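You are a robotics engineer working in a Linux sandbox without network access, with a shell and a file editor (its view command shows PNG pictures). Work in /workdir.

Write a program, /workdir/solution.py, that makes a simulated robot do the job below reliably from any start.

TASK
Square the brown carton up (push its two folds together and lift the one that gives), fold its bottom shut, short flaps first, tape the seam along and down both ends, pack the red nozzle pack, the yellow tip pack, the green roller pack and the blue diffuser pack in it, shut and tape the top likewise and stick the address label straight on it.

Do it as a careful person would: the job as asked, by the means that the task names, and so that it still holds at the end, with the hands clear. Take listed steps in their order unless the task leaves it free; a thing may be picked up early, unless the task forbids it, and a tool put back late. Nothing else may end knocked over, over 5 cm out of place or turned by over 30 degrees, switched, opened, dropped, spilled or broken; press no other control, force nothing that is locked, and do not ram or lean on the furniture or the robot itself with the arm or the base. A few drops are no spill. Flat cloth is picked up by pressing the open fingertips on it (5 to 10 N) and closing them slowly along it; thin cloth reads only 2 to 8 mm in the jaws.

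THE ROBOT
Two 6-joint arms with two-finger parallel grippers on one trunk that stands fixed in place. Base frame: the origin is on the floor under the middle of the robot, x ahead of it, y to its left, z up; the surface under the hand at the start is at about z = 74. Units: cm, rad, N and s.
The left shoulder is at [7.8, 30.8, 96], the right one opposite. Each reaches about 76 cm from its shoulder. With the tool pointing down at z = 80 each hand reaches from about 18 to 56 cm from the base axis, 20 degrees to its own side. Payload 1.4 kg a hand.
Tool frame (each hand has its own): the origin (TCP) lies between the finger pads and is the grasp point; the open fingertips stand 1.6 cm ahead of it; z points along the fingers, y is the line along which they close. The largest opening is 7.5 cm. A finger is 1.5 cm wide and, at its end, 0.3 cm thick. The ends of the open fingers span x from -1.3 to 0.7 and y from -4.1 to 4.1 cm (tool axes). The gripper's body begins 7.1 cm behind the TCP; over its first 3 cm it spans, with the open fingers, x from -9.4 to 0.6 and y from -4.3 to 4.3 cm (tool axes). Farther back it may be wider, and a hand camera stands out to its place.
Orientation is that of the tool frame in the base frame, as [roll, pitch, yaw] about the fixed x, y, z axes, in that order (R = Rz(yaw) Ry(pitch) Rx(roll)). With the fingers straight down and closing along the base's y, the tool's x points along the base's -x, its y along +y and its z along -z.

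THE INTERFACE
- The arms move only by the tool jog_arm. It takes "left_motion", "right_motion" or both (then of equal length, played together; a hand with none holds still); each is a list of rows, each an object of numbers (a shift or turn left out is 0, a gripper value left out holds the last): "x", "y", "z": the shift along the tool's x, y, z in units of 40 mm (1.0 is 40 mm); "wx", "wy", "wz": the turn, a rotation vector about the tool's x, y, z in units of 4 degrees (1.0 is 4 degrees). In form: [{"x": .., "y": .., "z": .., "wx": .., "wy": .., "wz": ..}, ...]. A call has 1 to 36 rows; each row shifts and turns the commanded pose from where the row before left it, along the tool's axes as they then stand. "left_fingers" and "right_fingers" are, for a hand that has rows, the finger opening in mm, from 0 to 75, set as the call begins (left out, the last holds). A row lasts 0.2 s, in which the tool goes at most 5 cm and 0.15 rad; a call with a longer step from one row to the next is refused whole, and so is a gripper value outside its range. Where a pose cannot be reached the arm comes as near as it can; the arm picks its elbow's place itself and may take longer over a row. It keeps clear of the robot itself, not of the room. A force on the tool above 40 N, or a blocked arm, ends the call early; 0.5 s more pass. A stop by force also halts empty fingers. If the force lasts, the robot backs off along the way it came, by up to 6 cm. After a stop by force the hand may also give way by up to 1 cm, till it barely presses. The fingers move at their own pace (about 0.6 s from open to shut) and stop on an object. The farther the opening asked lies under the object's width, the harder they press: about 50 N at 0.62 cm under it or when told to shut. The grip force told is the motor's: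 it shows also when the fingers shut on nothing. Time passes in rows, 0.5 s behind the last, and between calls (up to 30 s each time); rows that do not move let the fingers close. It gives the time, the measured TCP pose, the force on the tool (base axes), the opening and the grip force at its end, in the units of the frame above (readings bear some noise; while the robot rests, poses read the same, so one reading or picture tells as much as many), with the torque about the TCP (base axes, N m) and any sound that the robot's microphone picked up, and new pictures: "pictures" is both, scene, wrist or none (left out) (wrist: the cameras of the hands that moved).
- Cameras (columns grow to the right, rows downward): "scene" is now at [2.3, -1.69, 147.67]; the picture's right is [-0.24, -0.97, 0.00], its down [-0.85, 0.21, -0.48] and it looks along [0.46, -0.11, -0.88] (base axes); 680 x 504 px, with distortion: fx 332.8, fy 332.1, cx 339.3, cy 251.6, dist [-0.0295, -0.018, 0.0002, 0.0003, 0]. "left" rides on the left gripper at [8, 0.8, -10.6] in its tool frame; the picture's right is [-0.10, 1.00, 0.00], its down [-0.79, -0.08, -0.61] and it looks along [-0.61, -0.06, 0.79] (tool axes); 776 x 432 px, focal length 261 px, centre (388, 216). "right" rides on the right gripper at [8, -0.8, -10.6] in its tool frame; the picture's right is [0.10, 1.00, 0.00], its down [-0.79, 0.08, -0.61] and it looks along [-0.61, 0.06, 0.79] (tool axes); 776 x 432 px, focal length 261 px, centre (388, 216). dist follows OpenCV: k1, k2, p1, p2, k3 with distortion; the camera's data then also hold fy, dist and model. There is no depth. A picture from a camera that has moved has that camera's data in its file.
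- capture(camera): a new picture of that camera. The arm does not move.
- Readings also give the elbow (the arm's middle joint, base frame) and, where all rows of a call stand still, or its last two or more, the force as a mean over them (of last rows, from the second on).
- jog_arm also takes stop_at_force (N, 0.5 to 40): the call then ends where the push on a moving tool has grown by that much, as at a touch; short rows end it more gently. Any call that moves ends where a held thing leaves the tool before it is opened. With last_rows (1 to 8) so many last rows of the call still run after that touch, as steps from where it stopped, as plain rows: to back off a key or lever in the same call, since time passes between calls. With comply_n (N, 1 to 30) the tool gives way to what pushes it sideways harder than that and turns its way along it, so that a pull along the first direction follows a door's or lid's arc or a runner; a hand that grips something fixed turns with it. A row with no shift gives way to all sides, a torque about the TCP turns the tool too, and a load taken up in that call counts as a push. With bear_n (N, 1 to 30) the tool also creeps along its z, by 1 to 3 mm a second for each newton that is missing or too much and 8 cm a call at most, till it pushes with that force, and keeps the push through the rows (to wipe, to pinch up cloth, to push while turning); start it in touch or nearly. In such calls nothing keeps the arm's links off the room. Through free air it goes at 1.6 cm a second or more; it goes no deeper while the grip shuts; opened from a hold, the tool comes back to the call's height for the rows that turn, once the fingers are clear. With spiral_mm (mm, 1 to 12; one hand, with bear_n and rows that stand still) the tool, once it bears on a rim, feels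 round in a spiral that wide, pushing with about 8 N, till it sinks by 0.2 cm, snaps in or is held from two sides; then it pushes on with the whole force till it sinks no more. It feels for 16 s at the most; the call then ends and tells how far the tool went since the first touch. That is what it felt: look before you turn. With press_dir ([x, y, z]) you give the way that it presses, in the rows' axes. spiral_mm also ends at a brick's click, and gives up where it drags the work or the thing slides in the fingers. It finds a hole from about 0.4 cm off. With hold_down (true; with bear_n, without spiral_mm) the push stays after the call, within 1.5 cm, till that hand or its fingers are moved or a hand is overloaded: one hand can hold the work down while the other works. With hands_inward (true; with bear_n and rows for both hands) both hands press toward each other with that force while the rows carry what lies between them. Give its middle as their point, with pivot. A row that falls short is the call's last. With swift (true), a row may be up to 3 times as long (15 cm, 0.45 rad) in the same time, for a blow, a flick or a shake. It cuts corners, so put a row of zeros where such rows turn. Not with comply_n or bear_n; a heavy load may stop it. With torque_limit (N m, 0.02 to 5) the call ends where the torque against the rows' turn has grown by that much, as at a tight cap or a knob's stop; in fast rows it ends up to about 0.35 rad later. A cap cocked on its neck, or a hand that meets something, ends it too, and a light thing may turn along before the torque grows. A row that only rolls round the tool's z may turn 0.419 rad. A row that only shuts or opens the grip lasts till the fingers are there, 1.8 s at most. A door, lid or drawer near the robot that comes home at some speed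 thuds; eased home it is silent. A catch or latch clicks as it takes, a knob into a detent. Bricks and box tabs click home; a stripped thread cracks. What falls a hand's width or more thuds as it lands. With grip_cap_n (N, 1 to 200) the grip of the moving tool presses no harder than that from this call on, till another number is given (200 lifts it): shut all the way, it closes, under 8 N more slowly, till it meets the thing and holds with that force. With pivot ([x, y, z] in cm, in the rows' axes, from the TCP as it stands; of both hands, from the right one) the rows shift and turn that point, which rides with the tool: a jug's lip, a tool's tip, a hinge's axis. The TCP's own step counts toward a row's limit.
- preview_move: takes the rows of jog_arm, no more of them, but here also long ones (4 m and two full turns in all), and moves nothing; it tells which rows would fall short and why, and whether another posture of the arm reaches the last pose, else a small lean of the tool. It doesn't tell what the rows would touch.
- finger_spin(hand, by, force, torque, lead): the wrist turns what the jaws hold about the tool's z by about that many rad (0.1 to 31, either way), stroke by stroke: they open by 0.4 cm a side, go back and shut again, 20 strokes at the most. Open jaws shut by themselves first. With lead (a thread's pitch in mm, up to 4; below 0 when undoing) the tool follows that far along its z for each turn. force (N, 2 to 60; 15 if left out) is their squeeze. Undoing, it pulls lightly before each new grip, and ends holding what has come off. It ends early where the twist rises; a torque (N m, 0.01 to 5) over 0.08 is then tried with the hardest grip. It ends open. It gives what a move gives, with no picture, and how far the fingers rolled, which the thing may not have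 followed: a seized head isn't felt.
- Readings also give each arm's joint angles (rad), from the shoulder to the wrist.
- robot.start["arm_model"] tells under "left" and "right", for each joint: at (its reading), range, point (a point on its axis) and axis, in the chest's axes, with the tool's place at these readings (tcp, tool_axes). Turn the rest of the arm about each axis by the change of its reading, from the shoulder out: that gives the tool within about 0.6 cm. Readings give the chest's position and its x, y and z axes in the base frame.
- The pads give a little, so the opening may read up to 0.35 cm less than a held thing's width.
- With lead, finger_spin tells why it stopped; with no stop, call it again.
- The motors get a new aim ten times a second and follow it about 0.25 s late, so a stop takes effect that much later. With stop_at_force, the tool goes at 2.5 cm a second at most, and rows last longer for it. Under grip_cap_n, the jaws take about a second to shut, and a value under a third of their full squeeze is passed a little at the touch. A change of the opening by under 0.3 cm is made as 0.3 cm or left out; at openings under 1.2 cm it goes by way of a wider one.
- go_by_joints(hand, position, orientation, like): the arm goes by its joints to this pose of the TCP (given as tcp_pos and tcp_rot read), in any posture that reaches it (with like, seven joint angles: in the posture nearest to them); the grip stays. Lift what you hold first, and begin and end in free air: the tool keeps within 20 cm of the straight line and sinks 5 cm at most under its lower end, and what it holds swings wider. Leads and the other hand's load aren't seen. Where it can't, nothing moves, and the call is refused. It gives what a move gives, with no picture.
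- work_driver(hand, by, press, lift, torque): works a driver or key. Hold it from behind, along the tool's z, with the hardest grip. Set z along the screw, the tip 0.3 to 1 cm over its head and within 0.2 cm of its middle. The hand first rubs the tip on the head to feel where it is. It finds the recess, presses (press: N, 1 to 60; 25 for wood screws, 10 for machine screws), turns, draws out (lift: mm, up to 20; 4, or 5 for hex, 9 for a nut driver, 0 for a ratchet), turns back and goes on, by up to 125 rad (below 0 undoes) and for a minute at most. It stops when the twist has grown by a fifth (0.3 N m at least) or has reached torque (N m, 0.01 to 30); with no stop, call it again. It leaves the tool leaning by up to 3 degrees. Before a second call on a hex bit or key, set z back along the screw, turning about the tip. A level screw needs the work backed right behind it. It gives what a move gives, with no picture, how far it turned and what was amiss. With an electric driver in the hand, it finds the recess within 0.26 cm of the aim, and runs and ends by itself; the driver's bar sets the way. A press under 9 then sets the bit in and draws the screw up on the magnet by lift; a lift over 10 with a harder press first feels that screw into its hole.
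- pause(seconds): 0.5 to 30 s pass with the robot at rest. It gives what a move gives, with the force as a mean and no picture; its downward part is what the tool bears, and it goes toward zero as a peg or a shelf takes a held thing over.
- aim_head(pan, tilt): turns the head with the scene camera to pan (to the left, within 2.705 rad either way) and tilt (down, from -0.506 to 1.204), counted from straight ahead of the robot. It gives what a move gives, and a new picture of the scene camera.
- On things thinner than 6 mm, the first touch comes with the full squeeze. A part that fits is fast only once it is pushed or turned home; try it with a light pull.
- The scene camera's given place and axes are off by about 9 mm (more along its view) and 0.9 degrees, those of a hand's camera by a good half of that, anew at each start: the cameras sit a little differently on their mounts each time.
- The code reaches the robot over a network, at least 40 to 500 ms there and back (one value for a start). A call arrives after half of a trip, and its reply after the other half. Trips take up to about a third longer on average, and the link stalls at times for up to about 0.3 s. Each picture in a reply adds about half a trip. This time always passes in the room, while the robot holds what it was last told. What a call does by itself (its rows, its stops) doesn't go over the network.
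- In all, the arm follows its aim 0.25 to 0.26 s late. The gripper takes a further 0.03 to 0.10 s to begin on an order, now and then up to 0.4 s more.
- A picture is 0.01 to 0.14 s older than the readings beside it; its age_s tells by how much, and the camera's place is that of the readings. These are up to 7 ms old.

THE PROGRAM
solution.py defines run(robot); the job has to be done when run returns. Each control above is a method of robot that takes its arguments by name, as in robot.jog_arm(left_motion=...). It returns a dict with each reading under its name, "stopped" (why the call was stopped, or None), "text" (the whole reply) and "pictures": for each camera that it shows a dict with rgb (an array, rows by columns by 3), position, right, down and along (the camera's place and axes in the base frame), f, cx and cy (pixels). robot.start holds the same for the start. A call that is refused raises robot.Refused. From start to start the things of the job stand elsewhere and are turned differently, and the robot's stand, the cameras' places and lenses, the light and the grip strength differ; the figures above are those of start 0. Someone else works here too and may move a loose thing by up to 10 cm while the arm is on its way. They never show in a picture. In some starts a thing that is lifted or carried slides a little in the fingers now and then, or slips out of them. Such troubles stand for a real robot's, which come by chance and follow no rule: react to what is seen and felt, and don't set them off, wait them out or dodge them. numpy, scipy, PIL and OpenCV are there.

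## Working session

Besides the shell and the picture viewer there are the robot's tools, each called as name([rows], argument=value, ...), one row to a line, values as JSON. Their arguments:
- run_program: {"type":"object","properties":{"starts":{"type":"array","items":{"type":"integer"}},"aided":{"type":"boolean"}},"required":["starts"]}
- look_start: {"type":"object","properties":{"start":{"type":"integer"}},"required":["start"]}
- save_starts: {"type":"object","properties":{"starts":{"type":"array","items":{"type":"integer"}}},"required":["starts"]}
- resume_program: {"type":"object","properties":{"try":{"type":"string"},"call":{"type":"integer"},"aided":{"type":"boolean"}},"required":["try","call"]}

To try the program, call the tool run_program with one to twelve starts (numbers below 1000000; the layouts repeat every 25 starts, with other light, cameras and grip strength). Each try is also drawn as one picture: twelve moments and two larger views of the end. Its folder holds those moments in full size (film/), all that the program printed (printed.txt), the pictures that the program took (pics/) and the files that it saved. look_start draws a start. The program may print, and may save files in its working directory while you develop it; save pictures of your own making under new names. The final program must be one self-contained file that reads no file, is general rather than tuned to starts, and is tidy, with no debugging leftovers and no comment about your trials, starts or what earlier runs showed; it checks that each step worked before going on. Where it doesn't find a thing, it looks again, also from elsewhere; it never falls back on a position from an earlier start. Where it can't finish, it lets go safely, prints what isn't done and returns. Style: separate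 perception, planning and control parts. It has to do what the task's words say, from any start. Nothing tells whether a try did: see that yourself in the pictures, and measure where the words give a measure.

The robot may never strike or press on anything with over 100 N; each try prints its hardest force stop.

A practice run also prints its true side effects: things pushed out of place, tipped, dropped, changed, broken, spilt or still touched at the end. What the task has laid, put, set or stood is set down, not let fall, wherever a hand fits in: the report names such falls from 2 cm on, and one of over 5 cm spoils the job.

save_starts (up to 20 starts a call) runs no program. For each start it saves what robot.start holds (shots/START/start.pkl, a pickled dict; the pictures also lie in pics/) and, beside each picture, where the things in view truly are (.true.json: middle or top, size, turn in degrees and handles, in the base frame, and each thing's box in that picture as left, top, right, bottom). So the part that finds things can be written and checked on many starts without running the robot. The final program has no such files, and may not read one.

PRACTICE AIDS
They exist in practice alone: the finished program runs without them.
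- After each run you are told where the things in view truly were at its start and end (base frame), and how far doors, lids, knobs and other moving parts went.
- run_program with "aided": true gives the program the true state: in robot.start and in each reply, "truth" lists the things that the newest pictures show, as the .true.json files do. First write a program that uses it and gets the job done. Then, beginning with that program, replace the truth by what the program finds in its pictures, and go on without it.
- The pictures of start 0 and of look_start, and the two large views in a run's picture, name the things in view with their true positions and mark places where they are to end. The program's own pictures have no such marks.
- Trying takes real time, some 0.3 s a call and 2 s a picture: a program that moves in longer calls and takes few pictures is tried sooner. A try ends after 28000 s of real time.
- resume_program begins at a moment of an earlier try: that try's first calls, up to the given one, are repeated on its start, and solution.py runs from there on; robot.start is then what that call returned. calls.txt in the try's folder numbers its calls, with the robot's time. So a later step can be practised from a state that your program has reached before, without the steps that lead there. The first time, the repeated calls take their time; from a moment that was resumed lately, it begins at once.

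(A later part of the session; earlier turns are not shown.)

```bash
cd /workdir; cat src/e_job.py | head -520
```

```text
class Roller:
    """Leads the roller of the gun in the right hand round the box; places are in the box's frame."""

    def __init__(self, arms, box):
        self.arms, self.box = arms, box
        self.roller, self.drift = GUN_ROLLER.copy(), np.zeros(3)

    def gun(self):
        p, R = self.arms.pose("right")
        R = R @ GUN_GRASP.R.T
        return Pose(p + R @ (self.roller - GUN_ROLLER - GUN_GRASP.p), R)

    def place(self):
        return self.box.R.T @ (spot(self.gun(), *GUN_ROLLER) - self.box.p)

    def correct(self, offset):
        """Takes note that the roller truly lies that far from where it was thought to be."""
        self.roller = self.roller + self.gun().R.T @ self.box.R @ offset

    def go(self, along, height, lean, force=(0.0, 0.0), learn=(0.6, 0.0, 0.0)):
        goal = vec(0.0, along, height)
        self.arms.move({"right": taping_pose(self.box, goal + self.drift, lean, self.roller, force)}, step=0.7, turn=4.0)
        self.drift = np.clip(self.drift + vec(*learn) * (goal - self.place()), -3.0, 3.0)


class Job:
    """The steps of the job. Each starts from what is seen, checks its outcome and may be tried again."""

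    def __init__(self, robot):
        self.arms = Arms(robot)
        self.eyes = Eyes(robot, self.arms)
        self.bench = Bench()
        self.station = self.gun_home = self.gun_rest = self.held = None

    # --- Looking, and getting over trouble ---

    def park(self, *sides):
        self.arms.travel({side: PARKED[side] for side in sides or SIDES}, self.bench.blocks())

    def look_round(self):
        self.park()
        self.eyes.calibrate()
        bench, view = self.bench, self.eyes.scene()
        bench.table = find_table(view)
        bench.leaflet = [solid for solid in [find_leaflet(view, bench.table)] if solid]
        self.see_things(PACKS)
        found = self.eyes.find({"carton": lambda view: find_flat_carton(view, bench.table)})
        bench.carton = on_table(*expect(found, "the flat carton is not found")["carton"])
        self.gun_home = bench.gun

    def see_things(self, packs):
        """Finds the gun, the label and some packs; the hands are parked."""
        bench = self.bench
        found = self.eyes.find({"tape gun": lambda view: find_gun(view, bench.table), "label": lambda view: find_label(view, bench.table)})
        for name in ("tape gun", "label"):
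            expect(name in found or bench.carton, f"the {name} is not found")
        bench.gun = on_table(*found["tape gun"]) if "tape gun" in found else bench.gun
        bench.label = on_table(*found["label"]) if "label" in found else bench.label
        taken = gun_blocks(bench.gun) + ([bench.solid()] if bench.carton and bench.form is not FLAT else [])
        found = self.eyes.find({name: functools.partial(find_pack, name=name, table=bench.table, taken=taken) for name in packs}) if packs else {}
        bench.packs.update({name: on_table(*values) for name, values in found.items()})
        for name in packs:
            expect(name in bench.packs, f"the {name} pack is not found")
        return found

    def see_carton(self, form=None, near=None):
        """Finds the carton in a form. Returns the further values of that form."""
        bench = self.bench
        bench.form, bench.carton = form or bench.form, near or bench.carton
        found = self.eyes.find({"carton": lambda view: find_carton(view, bench.table, bench.form, bench.carton)})
        values = expect(found, "the carton is not seen as it should be")["carton"]
        bench.carton = on_table(*values[:3])
        return values[3:]

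    def approach(self, goals, fingers=None):
        """Brings the hands up to the carton, and makes sure that it has stayed where it was."""
        before = self.bench.carton
        self.arms.travel(goals, self.bench.blocks(), keep=2.0)
        self.arms.settle(goals, fingers)
        self.see_carton()
        expect(alike(before, self.bench.carton, 1.5, 6.0), "the carton has moved")
        self.bench.carton = before

    def free_hands(self):
        """Takes the pressure off, sets down what is held and parks the hands."""
        arms = self.arms
        arms.move({side: arms.pose(side) for side in SIDES})
        if self.gun_rest and arms.opening("right") > 1.5:
            self.park("left")
            self.put_gun()
        if self.held and arms.opening(self.held[0]) > 2.5:
            self.put_pack(self.held[-1])
        self.gun_rest = self.held = None
        arms.load = {side: np.zeros((0, 4)) for side in SIDES}
        self.park()

    def attempt(self, step, *arguments, tries=4):
        """Runs a step; after trouble the hands come away and everything is looked at afresh for another try."""
        for left in range(tries, 0, -1):
            try:
                return step(*arguments)
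            except Trouble:
                if left == 1:
                    raise
            self.free_hands()
            self.see_things(list(self.bench.packs))
            self.see_carton()

    # --- Loose things on the table ---

    def drag(self, frames, presses, force):
        """Drags a flat thing along its frames and a little beyond, for what the fingertips lag; they are over it."""
        arms = self.arms
        frames = frames + [between(frames[0], frames[-1], 1 + 1.0 / max(norm(frames[-1].p - frames[0].p), 4.0))]

        def hands(frame, before, offsets):
            poses = {}
            for side, press in presses.items():
                way = spot(frame, *press.point) - spot(before, *press.point)
                poses[side] = press_pose(side, shifted(frame, offsets[side]), press, 0.0, force * (0.35 * way / (norm(way) + 0.1) - UP))
            return poses

        arms.move(hands(frames[0], frames[0], dict.fromkeys(presses, np.zeros(3))))
        felt = {side: arms.point(side, finger_edge(-press.camera)) - spot(frames[0], *press.point) for side, press in presses.items()}
        arms.move(together([hands(frame, before, felt) for before, frame in zip(frames, frames[1:])]), step=1.3)
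        arms.move({side: [arms.pose(side), shifted(arms.pose(side), UP * 4.0)] for side in presses}, step=1.5)

    def see_pack_below(self, side, name):
        pack = self.bench.packs[name]
        fit = find_pack_below(self.eyes.hand(side), name, pack)
        seen = on_table(*fit.values)
        expect(fit.misfit < 0.3 and alike(seen, pack, 2.5, 20.0), f"the {name} pack has moved")
        return seen

    def take_pack(self, side, name, pick):
        arms, bench = self.arms, self.bench
        pack, (length, width, _) = bench.packs[name], PACKS[name]
        over = pick_pose(pack, pick, HOVER)
        arms.travel({other(side): PARKED[other(side)], side: over}, bench.blocks())
        arms.settle({side: over}, {side: FULL_OPENING})
        seen = self.see_pack_below(side, name)
        arms.move({side: [arms.lagging(side, pick_pose(seen, pick, height)) for height in (HOVER - 0.5, 0.0)]}, step=1.2)
        expect(arms.pose(side).p[2] < TABLE + GRIP_HEIGHT + 1.0, f"a finger has landed on the {name} pack")
        arms.grip(side, 0.0, 20.0)
        if abs(arms.opening(side) - width) > 0.6:
            arms.let_go(side, FULL_OPENING)
            arms.move({side: over}, step=1.5)
            raise Trouble(f"the {name} pack is not in the jaws")
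        body = [spot(pack, end * (length - width) / 2, 0, width / 2) for end in (-1, 1)]
        arms.load[side] = np.array([np.r_[over.R.T @ (point - pick_pose(pack, pick).p), width / 2] for point in body])
        self.held = side, name, pick, pack
        arms.move({side: shifted(arms.aim[side], UP * HOVER)}, step=1.5)

    def put_pack(self, place):
        arms, bench = self.arms, self.bench
        side, name, pick, _ = self.held
        over = pick_pose(place, pick, HOVER)
        arms.travel({side: over}, bench.blocks(name), keep=1.5)
        arms.move({side: [arms.lagging(side, pick_pose(place, pick, height)) for height in (1.0, -0.5)]})
        bench.packs[name], self.held = place, None
        arms.let_go(side, min(PACKS[name][1] + 2.0, FULL_OPENING))
        arms.move({side: shifted(arms.aim[side], UP * (HOVER + 0.5))}, step=1.8)

    def clear_away(self, needed):
        """Moves the packs out of the room that is needed, to where the left hand can take them later."""
        bench = self.bench
        standing = [box_block(self.station, BOTTOM_UP)]

        def in_the_way(name):
            pack = bench.packs[name]
            return (gap_between(block_on(pack, PACKS[name]), needed) < -1.0
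                    or not plan_pick(name, pack, bench.blocks(name, "carton", *waiting(name)) + standing))

        def waiting(name):
            return list(PACKS)[:list(PACKS).index(name)]

        for _ in range(12):
            names = sorted(filter(in_the_way, bench.packs), key=lambda name: norm(bench.packs[name].p - SHOULDER["left"]))
            if not names:
                return
            moves = ((side, name, plan_set_aside(side, name, bench.packs[name], bench.blocks(name), room, bench.table, standing if room else []))
                     for side, room in (("left", needed), ("right", needed), ("right", [])) for name in names)
            move = next((move for move in moves if move[2]), None)
            if move:
                side, name, (pick, place) = move
                self.take_pack(side, name, pick)
                self.put_pack(place)
                continue
            pulls = ((name, plan_pull(name, bench.packs[name], bench.blocks(name), bench.table)) for name in names[::-1])
            name, (frames, presses) = expect(next((pull for pull in pulls if pull[1]), None), "a pack can be neither taken nor pulled")
            self.pull_pack(name, frames, presses)
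        raise Trouble("the packs do not get out of the way")

    def pull_pack(self, name, frames, presses):
        (side, press), = presses.items()
        over = press_pose(side, frames[0], press, 3.0)
        self.arms.travel({other(side): PARKED[other(side)], side: over}, self.bench.blocks(), keep=2.0)
        self.arms.settle({side: over})
        offset = self.see_pack_below(side, name).p - frames[0].p
        self.drag([shifted(frame, offset) for frame in frames], presses, 4.0)
        self.bench.packs[name] = frames[-1]
        self.park()
        self.see_things([name])

    # --- Squaring the carton up ---

    def square_up(self):
        bench = self.bench
        self.station = expect(plan_station(bench.fixtures(), bench.table), "there is no room to work in")
        for bother in (0.06, 0.1, 0.14, 0.2, 0.3, 0.4):
            if bench.form is not FLAT:
                break
            place = plan_squaring_place(bench.carton, self.station, bench.blocks("carton", *PACKS), bench.table, bother)
            expect(place, "there is no room to square the carton")
            self.clear_away(room_needed(self.station) + [flat_block(frame) for frame in sweep(bench.carton, place)]
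                            + [block_on(place, (14.0, 21.0, 10.0), x=-2.0, y=FOLD_BRACED + 9.5)])
            if place is bench.carton:
                self.open_out()
            else:
                frames, presses = expect(plan_drag(bench.carton, place, bench.blocks("carton"), bench.table), "the carton cannot be dragged")
                self.approach({side: press_pose(side, frames[0], press, 3.5) for side, press in presses.items()})
                self.drag(frames, presses, 7.0)
                self.see_carton(near=frames[-1])
        expect(bench.form is not FLAT, "the carton stays flat")
        if self.see_tube() < 80.0:
            self.bend_again()
            expect(self.see_tube() > 77.0, "the carton does not stay square")

    def see_tube(self):
        """Finds the carton anywhere between flat and square. Returns the angle of its short walls."""
        lean, = self.see_carton()
        self.bench.form = tube_form(lean) if lean > 15.0 else FLAT
        return lean

    def open_out(self):
        """Pushes the two folds of the flat carton together and lifts the one that gives."""
        arms, carton = self.arms, self.bench.carton
        along = carton.R @ LEFT

        def hands(gap, left_height, right_height):
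            return {"left": bracing_pose(carton, spot(carton, -0.5, FOLD_BRACED + gap[0], left_height)),
                    "right": fork_pose(carton, spot(carton, -0.5, FOLD_GIVING - gap[1], right_height))}

        def tips():
            return arms.point("left", BRACING_TIP), arms.point("right", FORK_TIP)

        self.approach(hands((2.3, 3.0), 2.5, 2.5), {"right": FORK_OPENING})
        arms.move(hands((2.3, 3.0), -1.3, -1.3), step=0.5)
        left_floor, right_floor = (tip[2] - TABLE for tip in tips())
        arms.move(together([hands((2.3, 3.0), left_floor + 0.4, right_floor + 0.3), hands((-0.2, -0.7), left_floor + 0.2, right_floor + 0.1)]), step=0.7)
        braced, giving = (vec(*tip[:2], TABLE + floor) for tip, floor in zip(tips(), (left_floor, right_floor)))
        for steps in (((4, 0.0), (7, 1.5), (10, 3.0)), ((13, 4.0), (15, 5.5), (15, 7.0)), ((19, 7.0),)):
            arms.move(together([{"left": bracing_pose(carton, braced, 0, -along * 0.7 * force - UP * 7.0),
                                 "right": fork_pose(carton, giving + UP * lift, along * force - UP * (force * lift / 37 if lift else 2.0))}
                                for force, lift in steps]), step=0.6, turn=2.0)
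            closer = (braced - giving - tips()[0] + tips()[1]) @ along
            if closer > 1.6:
                break
        self.bench.form = tube_form(40.0)
        expect(closer > 1.6 and tips()[1][2] > giving[2] + 2.5, "the fold does not give")
        self.bend_over(carton, braced, giving, 40)

    def bend_again(self):
        arms, carton, (lean,) = self.arms, self.bench.carton, self.bench.form.more
        braced, giving = spot(carton, -0.5, FOLD_BRACED + 0.3, 0.3), spot(carton, -0.5, FOLD_GIVING - 0.3, 0.0)
        self.approach({"left": bracing_pose(carton, braced + carton.R @ vec(0, 2.5, 1.5), lean),
                       "right": fork_pose(carton, giving + carton.R @ (fold_arc(lean) - LEFT * 3.5))}, {"right": FORK_OPENING})
        arms.move({"left": bracing_pose(carton, braced, lean), "right": fork_pose(carton, giving + carton.R @ fold_arc(lean))})
        self.bend_over(carton, braced, giving, int(lean))

    def bend_over(self, carton, braced, giving, start):
        """Leads the fold that gives well past square and holds it there, so that the card springs back to square."""
        def hands(angle, radius=SHORT_WALL, effort=1.0):
            point = giving + carton.R @ fold_arc(angle, radius)
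            push = unit(braced - point) * np.interp(angle, (40, 60, 100, 120), (7, 3.5, 2, 0.5)) - UP * np.interp(angle, (100, 120), (0, 2))
            brace = (carton.R @ -LEFT * np.interp(angle, (40, 60), (5, 2)) - UP * 6.0) * (angle < 118)
            return {"left": bracing_pose(carton, braced + UP * 0.4 * (angle >= 118), angle, brace), "right": fork_pose(carton, point, push * effort)}

        self.arms.move(together([hands(angle) for angle in [*range(start, 114, 10), 117, 122, 128, OVERBEND]]), step=1.2, turn=3.0)
        self.bench.form = tube_form(88.0)
        self.arms.pause(20.0)
        back = [hands(angle, radius, 0.0)["right"] for angle, radius in ((120, 15), (105, 15), (95, 15.3), (85, 15.5), (75, 16), (65, 18.5))]
        self.arms.move({"right": back}, step=1.4)

    # --- Moving the box between the fingertips ---

    def squeeze_along(self, frames, holds):
        def hands(frame, gap, force=0.0):
            return {side: squeeze_pose(side, frame, holds[side], gap, force) for side in SIDES}

        self.approach(hands(frames[0], STAND_OFF))
        self.arms.move(together([hands(frames[0], 0.0)] + [hands(frame, -0.4, SQUEEZE) for frame in frames]), step=1.1, turn=3.3)
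        self.arms.move(together([hands(frames[-1], 0.0), hands(frames[-1], STAND_OFF)]), step=1.2)

    def shift_box(self, goal, distance=2.0, angle=6.0):
        bench = self.bench
        for _ in range(4):
            if alike(bench.carton, goal, distance, angle):
                return
            beyond = Pose(goal.p, between(bench.carton, goal, 1.06).R)
            height = min(2 * bench.solid().half[2] / 2 + 1.0, 12.0)
            frames, holds = expect(plan_shift(bench.carton, beyond, height, bench.solid(), bench.blocks("carton")), "the box cannot be shifted")
            self.squeeze_along(frames, holds)
            self.see_carton(near=on_table(*frames[-1].p[:2], yaw_of(frames[-1].R)))
        expect(alike(bench.carton, goal, 2 * distance, 2 * angle), "the box does not come to its place")

    def roll_box(self, grip, ahead, form, behind=0.0):
        """Rolls the box forward to the station, held at grip (x, z); its middle ends that far behind the fingertips."""
        bench = self.bench
        if bench.form is form:
            return

        def plan():
            start = Pose(spot(bench.carton, grip[0], 0, grip[1]), bench.carton.R)
            return plan_roll(start, self.station, ahead, bench.solid(), bench.blocks("carton"))

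        way = plan() if alike(bench.carton, self.station, 14.0, 25.0) else None
        if not way:
            self.shift_box(self.station)
            way = expect(plan(), "the box cannot be rolled")
        before = bench.form
        self.squeeze_along(*way)
        try:
            flaps = self.see_carton(form, shifted(self.station, -AHEAD * behind))
            expect(np.abs(flaps).max(initial=0.0) < 22.0, "the box has not rolled as it should")
        except Trouble:
            bench.form = before
            raise

    # --- The flaps ---

    def fold_short_flaps(self, top):
        arms = self.arms
        self.shift_box(self.station, 2.5, 8.0)
        box = self.bench.carton

        def hands(angle, force=0.0):
            return {side: short_flap_pose(side, box, top, angle, force) for side in SIDES}

        self.approach(hands(-30))
        arms.move(together([hands(angle, 3.5 * min(angle / 50, 1)) for angle in (0, 20, 40, 60, 80, 100, 120, OVERFOLD)]), step=1.2)
        arms.settle(hands(OVERFOLD))
        folded = all(norm(arms.pose(side).p - goal.p) < 1.5 for side, goal in hands(OVERFOLD).items())
        arms.pause(15.0)
        arms.move(together([hands(angle) for angle in (120, 100, 80, 60, 30, -10)]), step=1.6, turn=5.0)
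        angles = self.see_carton(standing_form(top, 90.0))
        expect(folded and min(angles[:2]) > 45.0, "a short flap is not folded")

    def fold_long_flap(self, side, top):
        arms, box = self.arms, self.bench.carton
        start = long_flap_poses(side, box, top, 0, 0.0, 2.5)
        self.approach(start)
        first = 0.7 * INWARD[side]
        steps = ((0, 2.0), (15, 6.0 - first), (30, 7.2 - first), (45, 8.0), (60, 8.0), (75, 8.0), (90, 10.0))
        arms.move(together([long_flap_poses(side, box, top, angle, force) for angle, force in steps]), step=0.8)
        down = arms.point(side)[2] < TABLE + top + 2.0
        arms.pause(6.0)
        away = [long_flap_poses(side, box, top, angle, 0.0, back)[side] for angle, back in ((75, 0), (55, 0), (35, 0), (25, 2.0))]
        arms.move({side: away, other(side): start[other(side)]}, step=1.5)
        angles = self.see_carton(standing_form(top, 90.0, 53.0 * (side == "left"), 53.0))
        expect(down and angles[3] > 30.0, "a long flap is not folded")

    def fold(self, top):
        self.attempt(self.fold_short_flaps, top)
        for side in ("right", "left"):
            self.attempt(self.fold_long_flap, side, top)

    # --- The tape ---

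    def see_gun(self):
        found = self.eyes.find({"gun": lambda view: find_gun(view, self.bench.table)})
        self.bench.gun = on_table(*expect(found, "the tape gun is not found")["gun"])

    def reach_for_gun(self, over, opening):
        """Brings the open right hand over the gun, and makes sure that the gun has stayed where it was."""
        bench = self.bench
        self.arms.travel({"left": PARKED["left"], "right": over}, bench.blocks())
        self.arms.settle({"right": over}, {"right": opening})
        view = self.eyes.scene()
        fit = fit_outline(view, view.evidence("gun"), gun_shape, [(*bench.gun.p[:2], yaw_of(bench.gun.R))], (0.5, 0.5, 3.0))
        expect(fit.misfit < 0.25 and alike(on_table(*fit.values), bench.gun, 2.0, 15.0), "the tape gun has moved")

    def tow_gun(self, frames, tow):
        arms = self.arms
        self.reach_for_gun(towing_pose(frames[0], tow, HOVER), 6.0)
        arms.move({"right": arms.lagging("right", towing_pose(frames[0], tow))}, step=1.2)
        arms.grip("right", 0.0)
        held = abs(arms.opening("right") - 2.6) < 0.8
        if held:
            arms.move({"right": [towing_pose(frame, tow) for frame in frames]}, step=1.0)
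            arms.settle({"right": towing_pose(frames[-1], tow)}, tolerance=0.5)
            self.bench.gun = frames[-1]
        arms.move({"right": arms.pose("right")})
        arms.grip("right", 5.0)
        arms.move({"right": shifted(arms.aim["right"], UP * HOVER)}, step=1.6)
        expect(held, "the gun's handle is not in the jaws")
        self.park()
        self.see_gun()

    def take_gun(self):
        arms, bench = self.arms, self.bench
        for _ in range(3):
            if gun_fitness(bench.gun, bench.blocks("gun")) < 0.02:
                self.tow_gun(*expect(plan_tow_ready(bench.gun, bench.blocks("gun"), bench.table), "the tape gun is out of reach"))
        self.reach_for_gun(gun_grasp_pose(bench.gun, 7.0), 6.0)
        arms.move({"right": arms.lagging("right", gun_grasp_pose(bench.gun))}, step=1.4)
        arms.grip("right", 0.0)
        if abs(arms.opening("right") - 2.6) > 0.6:
            arms.grip("right", 6.0)
            arms.move({"right": gun_grasp_pose(bench.gun, 7.0)}, step=1.5)
            raise Trouble("the gun's handle is not in the jaws")
        self.gun_rest, bench.gun, arms.load["right"] = bench.gun, None, GUN_IN_HAND
        arms.move({"right": self.carrying(8.0)}, step=1.3)

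    def carrying(self, height):
        return bearing("right", gun_grasp_pose(self.gun_rest, height), (spot(self.gun_rest, *GUN_MIDDLE), UP * GUN_WEIGHT))

    def put_gun(self):
        arms = self.arms
        arms.travel({"right": self.carrying(8.0)}, self.bench.blocks())
        arms.move({"right": self.carrying(2.5)}, step=1.5)
        arms.move({"right": [self.carrying(0.0), gun_grasp_pose(self.gun_rest, -0.3)]}, step=0.5)
        self.bench.gun, self.gun_rest = self.gun_rest, None
        arms.let_go("right", 6.0)
        arms.move({"right": shifted(arms.aim["right"], UP * 7.0)}, step=2.0)

    def lift_left_hand(self):
        self.arms.move({"left": [self.arms.pose("left"), shifted(self.arms.pose("left"), vec(0, 2.0, 4.5))]}, step=1.3)

    def tape(self, top):
        arms, bench = self.arms, self.bench
        self.shift_box(expect(plan_taping_place(self.station, top, bench.fixtures(), bench.table), "there is no room to tape in"))
        self.take_gun()
        self.see_carton()
        box = bench.carton
        roller = Roller(arms, box)
        arms.travel({"right": taping_pose(box, (0, -18.5, top - 3.0), -10, force=(0, 0))}, bench.blocks())
        roller.go(-18.5, top - 3.0, -10, learn=(0.7, 0.7, 0.7))
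        fit = find_roller(self.eyes.scene(), roller.gun())
        expect(fit.seen > 0.5 and norm(fit.values[:2]) < 4.0, "the gun does not sit right in the hand")
        roller.correct(box.R.T @ vec(*fit.values[:2], 0))
        self.hold_flaps(box, top)
        self.tape_first_end(roller, top)
        self.tape_seam(roller, top)
        self.tape_second_end(roller, top)
        self.lift_left_hand()
        self.park("left")
        self.put_gun()
        self.park()
        self.see_carton()
        seam, end = taped_share(self.eyes.scene(), bench.carton, top)
        expect(seam > 0.8 and end >= 2.0, "the tape does not cover the seam and the end")

    def hold_flaps(self, box, top):
        arms, hinge = self.arms, top + LONG_HINGE
        arms.travel({"left": straddle_pose(box, hinge + 6.5)}, self.bench.blocks(), keep=2.0)
        arms.settle({"left": straddle_pose(box, hinge + 6.5)}, {"left": FULL_OPENING})
        for height, force in ((3.0, 6.0), (1.5, 14.0), (0.3, 20.0)):
            arms.move({"left": straddle_pose(box, hinge + height, force)}, step=0.8)
        arms.grip("left", 4.0)
        self.bench.form = standing_form(top, 90.0, 90.0, 90.0)

    def tape_first_end(self, roller, top):
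        low = top - 5.0
        for _ in range(2):
            roller.go(-WALL - 2.0, low, -10, learn=(0.7, 0.6, 0.6))
        for _ in range(2):
            roller.go(-WALL, low, -10, (5.0, 0.0))
            roller.correct(LEFT * (-WALL - roller.place()[1]))
        self.arms.heard = ""
        for height in (top - 2.7, top - 0.7):
            roller.go(-WALL, height, -10, (4.0, 0.0))
        for height in np.arange(top, top + 3.0, 0.4):
            roller.go(-WALL, height, -10, (3.5, 0.0))
            if roller.place()[1] > -WALL + 0.9:
                break
        roller.drift[1:] = 0.0

    def tape_seam(self, roller, top):
        arms, bench = self.arms, self.bench

        def roll(*steps):
            for along, lean in steps:
                roller.go(along, top + ROLLER_RADIUS, lean, (0.0, -6.0))
                roller.correct(UP * 0.7 * (top + ROLLER_RADIUS - roller.place()[2]))

        roll((-10.0, -10), (-8.0, -7), (-6.0, -4), (-4.0, 0))
        self.lift_left_hand()
        arms.travel({"left": Pose(vec(42.0, 38.0, 98.0), pointing(55, -70))}, bench.blocks())
        roll((-2.0, 7), (0.0, 15), (2.0, 25), (4.0, 35), (6.0, 44), (7.5, 52))
        pose = expect(plan_hold_down(roller.box, top, bench.fixtures()), "the box cannot be held down")
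        arms.travel({"left": shifted(pose, UP * 3.0)}, bench.blocks(), keep=2.0)
        for force in (7.5, 15.0):
            arms.move({"left": bearing("left", pose, (spot(pose, *TIP), -UP * force))})
        roll((9.3, 52), (11.0, 52))

    def tape_second_end(self, roller, top):
        for along in np.arange(12.0, 16.0, 0.5):
            roller.go(along, top + ROLLER_RADIUS, 52, (0.0, -5.0))
            if roller.place()[2] < top + 0.3:
                break
        roller.go(max(roller.place()[1], WALL), top - 2.6, 52, (-1.0, 0.0), learn=(0.6, 0.0, 0.6))
        roller.go(WALL, top - 3.0, 52, (-5.0, 0.0))
        roller.correct(LEFT * (WALL - roller.place()[1]))
        for height in (top - 4.8, top - 6.5):
            roller.go(WALL, height, 52, (-5.0, 0.0))
        self.arms.heard = ""
        for lean in (42, 34, 27, 20, 14):
            roller.go(WALL, top - 6.5, lean, (-4.0, 0.0))
            if "snap" in self.arms.heard:
                break
        roller.go(WALL + 3.5, top - 5.5, lean)

    def return_gun(self):
        bench = self.bench
        for _ in range(3):
            if alike(bench.gun, self.gun_home, 2.0, 12.0):
                return
```

```bash
cd /workdir; sed -n 520,606p src/e_job.py; cat src/d_control.py; cat src/c_planning.py
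```

```text
                return
            frames, tow = expect(plan_tow_home(bench.gun, self.gun_home, bench.blocks("gun"), bench.table), "the gun cannot be put back")
            if alike(bench.gun, frames[-1], 1.2, 5.0):
                break
            self.tow_gun(frames, tow)
        expect(alike(bench.gun, self.gun_home, 4.5, 27.0), "the gun is not back in its place")

    # --- Packing and labelling ---

    def pack(self, name):
        arms, bench = self.arms, self.bench
        self.shift_box(self.station, 2.5, 8.0)
        self.take_pack("left", name, expect(plan_pick(name, bench.packs[name], bench.blocks(name)), f"the {name} pack cannot be taken"))
        way = packing_way(bench.carton, SLOTS[name])
        arms.travel({"left": way[0]}, bench.blocks(name), keep=1.5)
        arms.settle({"left": way[0]})
        del bench.packs[name]
        self.held = None
        try:
            arms.move({"left": way[1:-1]}, step=1.3, turn=4.0)
            arms.move({"left": arms.lagging("left", shifted(way[-1], -UP * 0.4))}, step=0.8)
        finally:
            arms.let_go("left", arms.opening("left") + 0.9)
            arms.move({"left": way[-2::-1]}, step=1.7, turn=5.0)

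    def stick_label(self):
        arms, bench = self.arms, self.bench
        for _ in range(3):
            place, pinch = expect(plan_label(bench.label, bench.carton, bench.fixtures(), bench.table), "the label cannot be reached")
            if place is bench.carton:
                break
            self.shift_box(place)
        label, box = bench.label, bench.carton
        arms.travel({"right": PARKED["right"], "left": label_pose(label, pinch, -2.5)}, bench.blocks(), keep=2.0)
        arms.settle({"left": label_pose(label, pinch, -2.5)}, {"left": 3.0})
        fit = find_label(self.eyes.scene(), bench.table)
        expect(not trusted(fit) or alike(on_table(*fit.values), label, 1.5, 10.0), "the label has moved")
        arms.move({"left": arms.lagging("left", label_pose(label, pinch, LABEL_OVERLAP))}, step=0.8)
        arms.settle({"left": label_pose(label, pinch, LABEL_OVERLAP)})
        arms.grip("left", 0.0)
        arms.move({"left": [label_pose(label, pinch, LABEL_OVERLAP - back, up) for back, up in ((1.6, 1.0), (4.6, 2.5), (7.0, 4.0), (7.8, 7.0))]}, step=0.8)
        arms.travel({"left": laying_pose(box, pinch, 0.0, 7.0)}, bench.blocks("carton") + [box_block(box, UPRIGHT + 4.0)], keep=2.0, shut=False)
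        for back, height in ((-0.6, 5.0), (-0.3, 3.0), (0.0, 1.2)):
            arms.move({"left": arms.lagging("left", laying_pose(box, pinch, back, height))}, step=0.8)
        dab = plan_dab(box, bench.fixtures())
        arms.travel({"right": dab(0, -3.0, 3.0)}, bench.blocks(), keep=2.0)
        arms.move({"right": dab(0, -3.0, 0.0, 6.0)}, step=0.8)
        arms.move({"left": laying_pose(box, pinch, 0.0, 1.4)}, fingers={"left": 1.5}, wait=3)
        arms.move({"left": [laying_pose(box, pinch, 2.4, 1.6), laying_pose(box, pinch, 7.0, 3.0)]}, step=0.8)
        self.park("left")
        for across, along in ((0, 0.5), (-2.2, 4.0), (2.2, 4.0), (2.2, -4.0), (-2.2, -4.0)):
            arms.move({"right": [shifted(arms.pose("right"), UP * 1.5), dab(across, along, 1.5), dab(across, along, 0.0, 5.0)]}, step=1.0)
        arms.move({"right": shifted(arms.pose("right"), UP * 4.0)}, step=1.5)
        self.park()
        self.see_carton()
        fit = find_stuck_label(self.eyes.scene(), bench.carton)
        expect(trusted(fit) and abs(wrap(fit.values[2] - yaw_of(bench.carton.R), 90)) < 8.0, "the label is not seen straight on the box")

    def steps(self):
        """The job's steps in their order: what each is called, and what it does."""
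        attempt, bottom_up, upright = self.attempt, standing_form(BOTTOM_UP), standing_form(UPRIGHT)
        return [("finding the things", self.look_round),
                ("squaring the carton up", lambda: attempt(self.square_up, tries=6)),
                ("standing it bottom up", lambda: attempt(self.roll_box, (-2.5, HALF_WIDTH + 0.5), HALF_TUBE + 2.5, bottom_up)),
                ("folding its bottom shut", lambda: self.fold(BOTTOM_UP)),
                ("taping its bottom", lambda: attempt(self.tape, BOTTOM_UP, tries=3)),
                ("laying it over", lambda: attempt(self.roll_box, (0.0, 11.5), HALF_WIDTH, LYING, 11.5 - BOTTOM_UP / 2)),
                ("standing it upright", lambda: attempt(self.roll_box, (11.5 - BOTTOM_UP / 2, HALF_WIDTH), BOTTOM_UP - 11.5, upright)),
                *[(f"packing the {name} pack", functools.partial(attempt, self.pack, name)) for name in PACKS],
                ("folding its top shut", lambda: self.fold(UPRIGHT)),
                ("taping its top", lambda: attempt(self.tape, UPRIGHT, tries=3)),
                ("putting the tape gun back", lambda: attempt(self.return_gun)),
                ("sticking the label on", lambda: attempt(self.stick_label, tries=2))]


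def run(robot):
    job = Job(robot)
    steps = job.steps()
    for number, (_, step) in enumerate(steps):
        try:
            step()
        except Trouble as trouble:
            print(f"Stopped because {trouble}. Not done: {', '.join(name for name, _ in steps[number:])}.")
            with contextlib.suppress(Trouble):
                job.free_hands()
            return
    print("The carton is packed, taped and labelled.")


# =====================================================================================================================
# Control: moving the soft arms and the head, and the steps of the job.
# =====================================================================================================================

class Trouble(Exception):
    """A step did not work."""


def expect(condition, trouble):
    """Passes on what holds, and raises Trouble for what does not."""
    if not condition:
        raise Trouble(trouble)
    return condition


def together(steps):
    """A list of goals for some hands, as a list for each hand."""
    return {side: [step[side] for step in steps] for side in steps[0]}


class Arms:
    """Keeps the commanded pose of both hands and turns tool poses into the robot's rows."""

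    def __init__(self, robot):
        self.robot = robot
        self.reply = robot.start
        self.aim = {side: self.pose(side) for side in SIDES}
        self.load = {side: np.zeros((0, 4)) for side in SIDES}
        self.heard = ""

    def pose(self, side):
        turn = Rotation.from_euler("xyz", self.reply[side + "_tcp_rot"]).as_matrix()
        return Pose(np.array(self.reply[side + "_tcp_pos"], float), turn)

    def point(self, side, offset=TIP):
        return spot(self.pose(side), *offset)

    def opening(self, side):
        return float(self.reply[side + "_finger_gap"])

    def hand(self, side):
        return np.vstack([hand_balls(side, round(self.opening(side), 1)), self.load[side]])

    def lagging(self, side, goal):
        """The command for a goal close by, given how far the hand lags behind its command here."""
        now, aim = self.pose(side), self.aim[side]
        return Pose(goal.p + aim.p - now.p, aim.R @ now.R.T @ goal.R)

    def send(self, paths, fingers, options):
        """One call of the robot. Returns whether the hands were sent all the way."""
        call = dict(options)
        ways = {side: [self.aim[side]] + path for side, path in paths.items()}
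        for side, way in ways.items():
            steps = [np.r_[a.R.T @ (b.p - a.p), np.degrees(turn_of(a.R.T @ b.R))] / 4.0 for a, b in zip(way, way[1:])]
            call[side + "_motion"] = [dict(zip(("x", "y", "z", "wx", "wy", "wz"), map(float, step))) for step in steps]
        call.update({side + "_fingers": float(np.clip(10 * value, 0, 75)) for side, value in fingers.items()})
        try:
            self.reply = self.robot.jog_arm(**call)
        except self.robot.Refused as refusal:
            raise Trouble(f"a move was refused: {refusal}") from refusal
        self.heard += str(self.reply.get("heard") or "")
        short = re.search(r"out of reach.*?row (\d+).*?short by ([\d.]+) cm and ([\d.]+) rad", self.reply["text"])
        for side, way in ways.items():
            if self.reply["stopped"]:
                self.aim[side] = self.pose(side)
            elif short:
                a, b = way[int(short[1]) - 1], way[int(short[1])]
                missing = (float(short[2]) + 20 * float(short[3])) / (norm(b.p - a.p) + 20 * norm(turn_of(a.R.T @ b.R)) + 1e-6)
                self.aim[side] = between(b, a, min(missing, 1.0))
            else:
                self.aim[side] = way[-1]
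        expect(not self.reply["stopped"], f"a move was stopped: {self.reply['stopped']}")
        return not short

    def move(self, goals, step=1.0, turn=3.5, fingers=None, wait=0, **options):
        """Moves hands in step along straight lines through their goals, at most step cm and turn degrees a row."""
        goals = {side: goal if isinstance(goal, list) else [goal] for side, goal in goals.items()}
        at = {side: self.aim[side] for side in goals}
        paths = {side: [] for side in goals}
        for k in range(max(map(len, goals.values()))):
            to = {side: within_reach(side, goal[min(k, len(goal) - 1)]) for side, goal in goals.items()}
            count = 1 + int(max(max(norm(to[s].p - at[s].p) / step, angle_between(at[s].R, to[s].R) / turn) for s in to))
            for side in to:
                paths[side] += [between(at[side], to[side], (i + 1) / count) for i in range(count)]
            at = to
        paths = {side: path + path[-1:] * wait for side, path in paths.items()}
        return all(self.send({side: path[first:first + 36] for side, path in paths.items()}, fingers or {}, options)
                   for first in range(0, max(map(len, paths.values())), 36))

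    def grip(self, side, opening, force=200.0):
        self.move({side: self.aim[side]}, fingers={side: opening}, wait=3, grip_cap_n=force)

    def let_go(self, side, opening):
        self.load[side] = np.zeros((0, 4))
        self.grip(side, opening)

    def settle(self, goals, fingers=None, tolerance=0.3):
        """Takes out what the hands lag behind their goals, and sets the fingers meanwhile."""
        for _ in range(3):
            again = {}
            for side, goal in goals.items():
                now, aim = self.pose(side), self.aim[side]
                if norm(goal.p - now.p) > tolerance or side in (fingers or {}):
                    again[side] = Pose(aim.p + np.clip(goal.p - now.p, -1.5, 1.5), between(now, goal, 0.7).R @ now.R.T @ aim.R)
            if again:
                self.move(again, fingers=fingers, wait=1 if fingers else 0)
            fingers = None

    def travel(self, goals, blocks, keep=2.5, shut=True):
        """Brings hands to their goals by ways that keep clear of the blocks and of each other; empty hands shut."""
        goals = {side: goal for side, goal in goals.items() if not alike(goal, self.aim[side], 0.05, 0.2)}
        hands = {side: self.hand(side) for side in SIDES}
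        ways = {}
        for order in itertools.permutations(goals):
            at, ways = dict(self.aim), {}
            for side in order:
                beside = arm_balls(other(side), at[other(side)], hands[other(side)])
                ways[side], at[side] = plan_travel(side, at[side], goals[side], hands[side], blocks, beside, keep), goals[side]
            if all(ways.values()):
                break
        expect(all(ways.values()), "there is no free way for a hand")
        both = len(ways) == 2 and in_step(ways, hands)
        for part in [both] if both else [{side: way} for side, way in ways.items()]:
            fingers = {side: 0.0 for side in part if shut and not len(self.load[side]) and self.opening(side) > 0.2}
            expect(self.move(part, step=4.8, turn=8.2, fingers=fingers), "a hand fell short on its way")

    def pause(self, seconds):
        self.reply = self.robot.pause(seconds=seconds)


class Eyes:
    """Takes pictures and finds the things in them."""

    HEAD_POSES = ((0.0, 1.0), (-0.45, 0.95), (0.35, 1.0))

    def __init__(self, robot, arms):
        self.robot, self.arms = robot, arms
        self.mount, self.head = np.zeros(6), None

    def picture(self, head):
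        if head == self.head:
            return self.robot.capture(camera="scene")["pictures"]["scene"]
        self.head = head
        return self.robot.aim_head(pan=head[0], tilt=head[1])["pictures"]["scene"]

    def calibrate(self):
        heads = ((-0.75, 1.1), (0.0, 1.2), (0.75, 1.1), (0.0, 0.65), self.HEAD_POSES[0])
        self.mount = calibrate_head([self.picture(head) for head in heads][::-1])

    def scene(self, head=HEAD_POSES[0]):
        hiding = [arm_balls(side, self.arms.pose(side), hand_balls(side, round(self.arms.opening(side), 1))) for side in SIDES]
        return View(self.picture(head), self.mount, np.vstack(hiding))

    def hand(self, side):
        return View(self.robot.capture(camera=side)["pictures"][side])

    def find(self, finders):
        """The fits of those things that are found, each by its finder; for what is missed the head looks again, turned."""
        found = {}
        for head in self.HEAD_POSES:
            view = self.scene(head)
            fits = {name: finder(view) for name, finder in finders.items() if name not in found}
            found.update({name: fit.values for name, fit in fits.items() if trusted(fit)})
            if len(found) == len(finders):
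                break
        return found


# =====================================================================================================================
# Planning: what the hands would hit, ways that keep clear of it, and the hands' poses for each step of the job.
# =====================================================================================================================

TABLE_BLOCK = block((70.0, 0.0, TABLE - 10.0), 0.0, (110.0, 200.0, 20.0))
ROBOT_BLOCKS = [block((0.0, 0.0, STAND_TOP - 20.0), 0.0, (2 * STAND_FRONT + 1.0, 95.0, 41.0)),
                block((-2.5, 0.0, 120.0), 0.0, (12.0, 12.0, 70.0))]
PARKED = {side: Pose(vec(20.0, -50.0 * INWARD[side], 98.0), pointing(10, -55 * INWARD[side])) for side in SIDES}


def other(side):
    return SIDES[side == "left"]


@functools.lru_cache(maxsize=64)
def hand_balls(side, opening):
    """Balls (x, y, z, radius in tool axes) that cover the fingers, the gripper's body and the hand camera."""
    balls = []
    for back in np.linspace(0.0, 8.7, 7):
        for x in np.linspace(0.6, -0.7 - back, 2 + int(back / 2)):
            for y in (opening / 2, opening / 2 + min(FINGER_THICKNESS + 0.25 * back, 2.2)):
                balls += [(x, y, 1.6 - back, 0.0), (x, -y, 1.6 - back, 0.0)]
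    balls += [(x, y, -8.6, 1.5) for x in (-8.0, -5.6, -3.2, -0.8) for y in (-3.0, 0.0, 3.0)]
    balls += [(-HAND_CRANK, 0.0, z, 3.3) for z in (-11.5, -14.0, -16.6)]
    y = -0.8 * INWARD[side]
    return np.array(balls + [(2.0, y, -11.5, 1.0), (4.5, y, -11.5, 1.0), (8.3, y, -11.2, 2.0)])


def arm_balls(side, pose, hand):
    """Balls (x, y, z, radius in the room) that cover a hand at a pose and its arm."""
    places, axes, _ = arm_chain(side, solve_joints(side, pose)[0])
    shoulder, elbow, wrist, bend = places[1:5]
    links = [np.r_[end + (elbow - end) * t, 4.0] for end in (wrist, shoulder) for t in (0.0, 0.25, 0.5, 0.75)]
    links += [np.r_[point - 5.5 * INWARD[side] * axes[4], 3.5] for point in (bend, (bend + wrist) / 2)]
    return np.vstack([np.column_stack([pose.p + hand[:, :3] @ pose.R.T, hand[:, 3]]), links, np.r_[elbow, 4.0]])


def ball_clearance(a, b):
    a, b = a[a[:, 3] > 0], np.vstack([b[b[:, 3] > 0], b[b[:, 3] == 0][::3]])
    return (np.linalg.norm(a[:, None, :3] - b[None, :, :3], axis=2) - a[:, None, 3] - b[None, :, 3]).min()


def fitness(side, poses, hand, blocks, touched=()):
    """Above zero where an arm reaches the poses and keeps clear of the blocks; only the fingers may meet what is touched."""
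    margin = min(reach_margin(side, *poses), 0.15)
    for pose in poses:
        if margin > 0:
            balls = arm_balls(side, pose, hand)
            margin = min(margin, (clearance(balls, blocks) - 0.6) / 10, clearance(balls[balls[:, 3] > 0], [TABLE_BLOCK, *touched]) / 10)
    return margin


def best_of(options, rate, cost=lambda option: 0.0):
    """Of the options that rate above zero, the best once its cost is taken off; None if there is none."""
    best, highest = None, -np.inf
    for price, option in sorted(((cost(option), option) for option in options), key=lambda pair: pair[0]):
        if 0.15 - price <= highest:
            break
        rating = min(rate(option), 0.15)
        if rating > 0 and rating - price > highest:
            best, highest = option, rating - price
    return best


def joint_line(a, b):
    count = int(np.abs((b - a) * (12, 12, 8, 8, 8, 8)).max()) + 1
    return [a + (b - a) * (k + 1) / count for k in range(count)]


def plan_travel(side, start, goal, hand, blocks, other_arm, keep):
    """Tool poses from start to goal that keep clear of the blocks and the other arm, or None."""
    blocks = [*blocks, TABLE_BLOCK, *ROBOT_BLOCKS]

    def room(pose):
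        balls = arm_balls(side, pose, hand)
        return min(clearance(balls, blocks), ball_clearance(balls, other_arm) - 1.0)

    ends = [(pose, room(pose)) for pose in (start, goal)]
    if ball_clearance(arm_balls(side, goal, hand), other_arm) < 0:
        return None

    def free(a, b):
        for q in joint_line(a, b):
            pose = arm_chain(side, q)[2]
            need = min([keep] + [at - 0.2 + 0.2 * norm(pose.p - end.p) for end, at in ends])
            if room(pose) < need:
                return False
        return True

    random = np.random.default_rng(0)
    first, last = (np.clip(solve_joints(side, pose)[0], JOINT_LOW, JOINT_HIGH) for pose in (start, goal))
    trees = [[first]], [[last]]
    way = [first, last] if free(first, last) else None
    for attempt in range(900):
        if way:
            break
        grown, facing = trees[attempt % 2], trees[1 - attempt % 2]
        branch = grown[random.integers(len(grown))]
        pose = arm_chain(side, branch[-1])[2]
        step = (5 * UP - 4 * pose.R[:, 2]) * random.uniform(0, 2) + random.normal(0, 4, 3)
        q, margin = solve_joints(side, Pose(pose.p + step, turned_by(random.normal(0, 0.2, 3)) @ pose.R))
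        if margin < 0.05 or not free(branch[-1], q):
            continue
        grown.append(branch + [q])
        nearest = min(facing, key=lambda b: norm(b[-1] - q))
        if free(q, nearest[-1]):
            way = (grown[-1] + nearest[::-1])[::1 - 2 * (attempt % 2)]
    if not way:
        return None
    joints, at = [], 0
    while at < len(way) - 1:
        far = next(k for k in range(len(way) - 1, at, -1) if k == at + 1 or free(way[at], way[k]))
        joints += joint_line(way[at], way[far])
        at = far
    return [arm_chain(side, q)[2] for q in joints[:-1]] + [goal]


def in_step(ways, hands):
    """Both arms' ways stretched to one length, or None if the arms would then meet."""
    count = max(map(len, ways.values()))
    stretched = {side: [way[math.ceil((k + 1) * len(way) / count) - 1] for k in range(count)] for side, way in ways.items()}
    for left, right in zip(stretched["left"][:-1], stretched["right"]):
        if ball_clearance(arm_balls("left", left, hands["left"]), arm_balls("right", right, hands["right"])) < 4.0:
            return None
    return stretched
```

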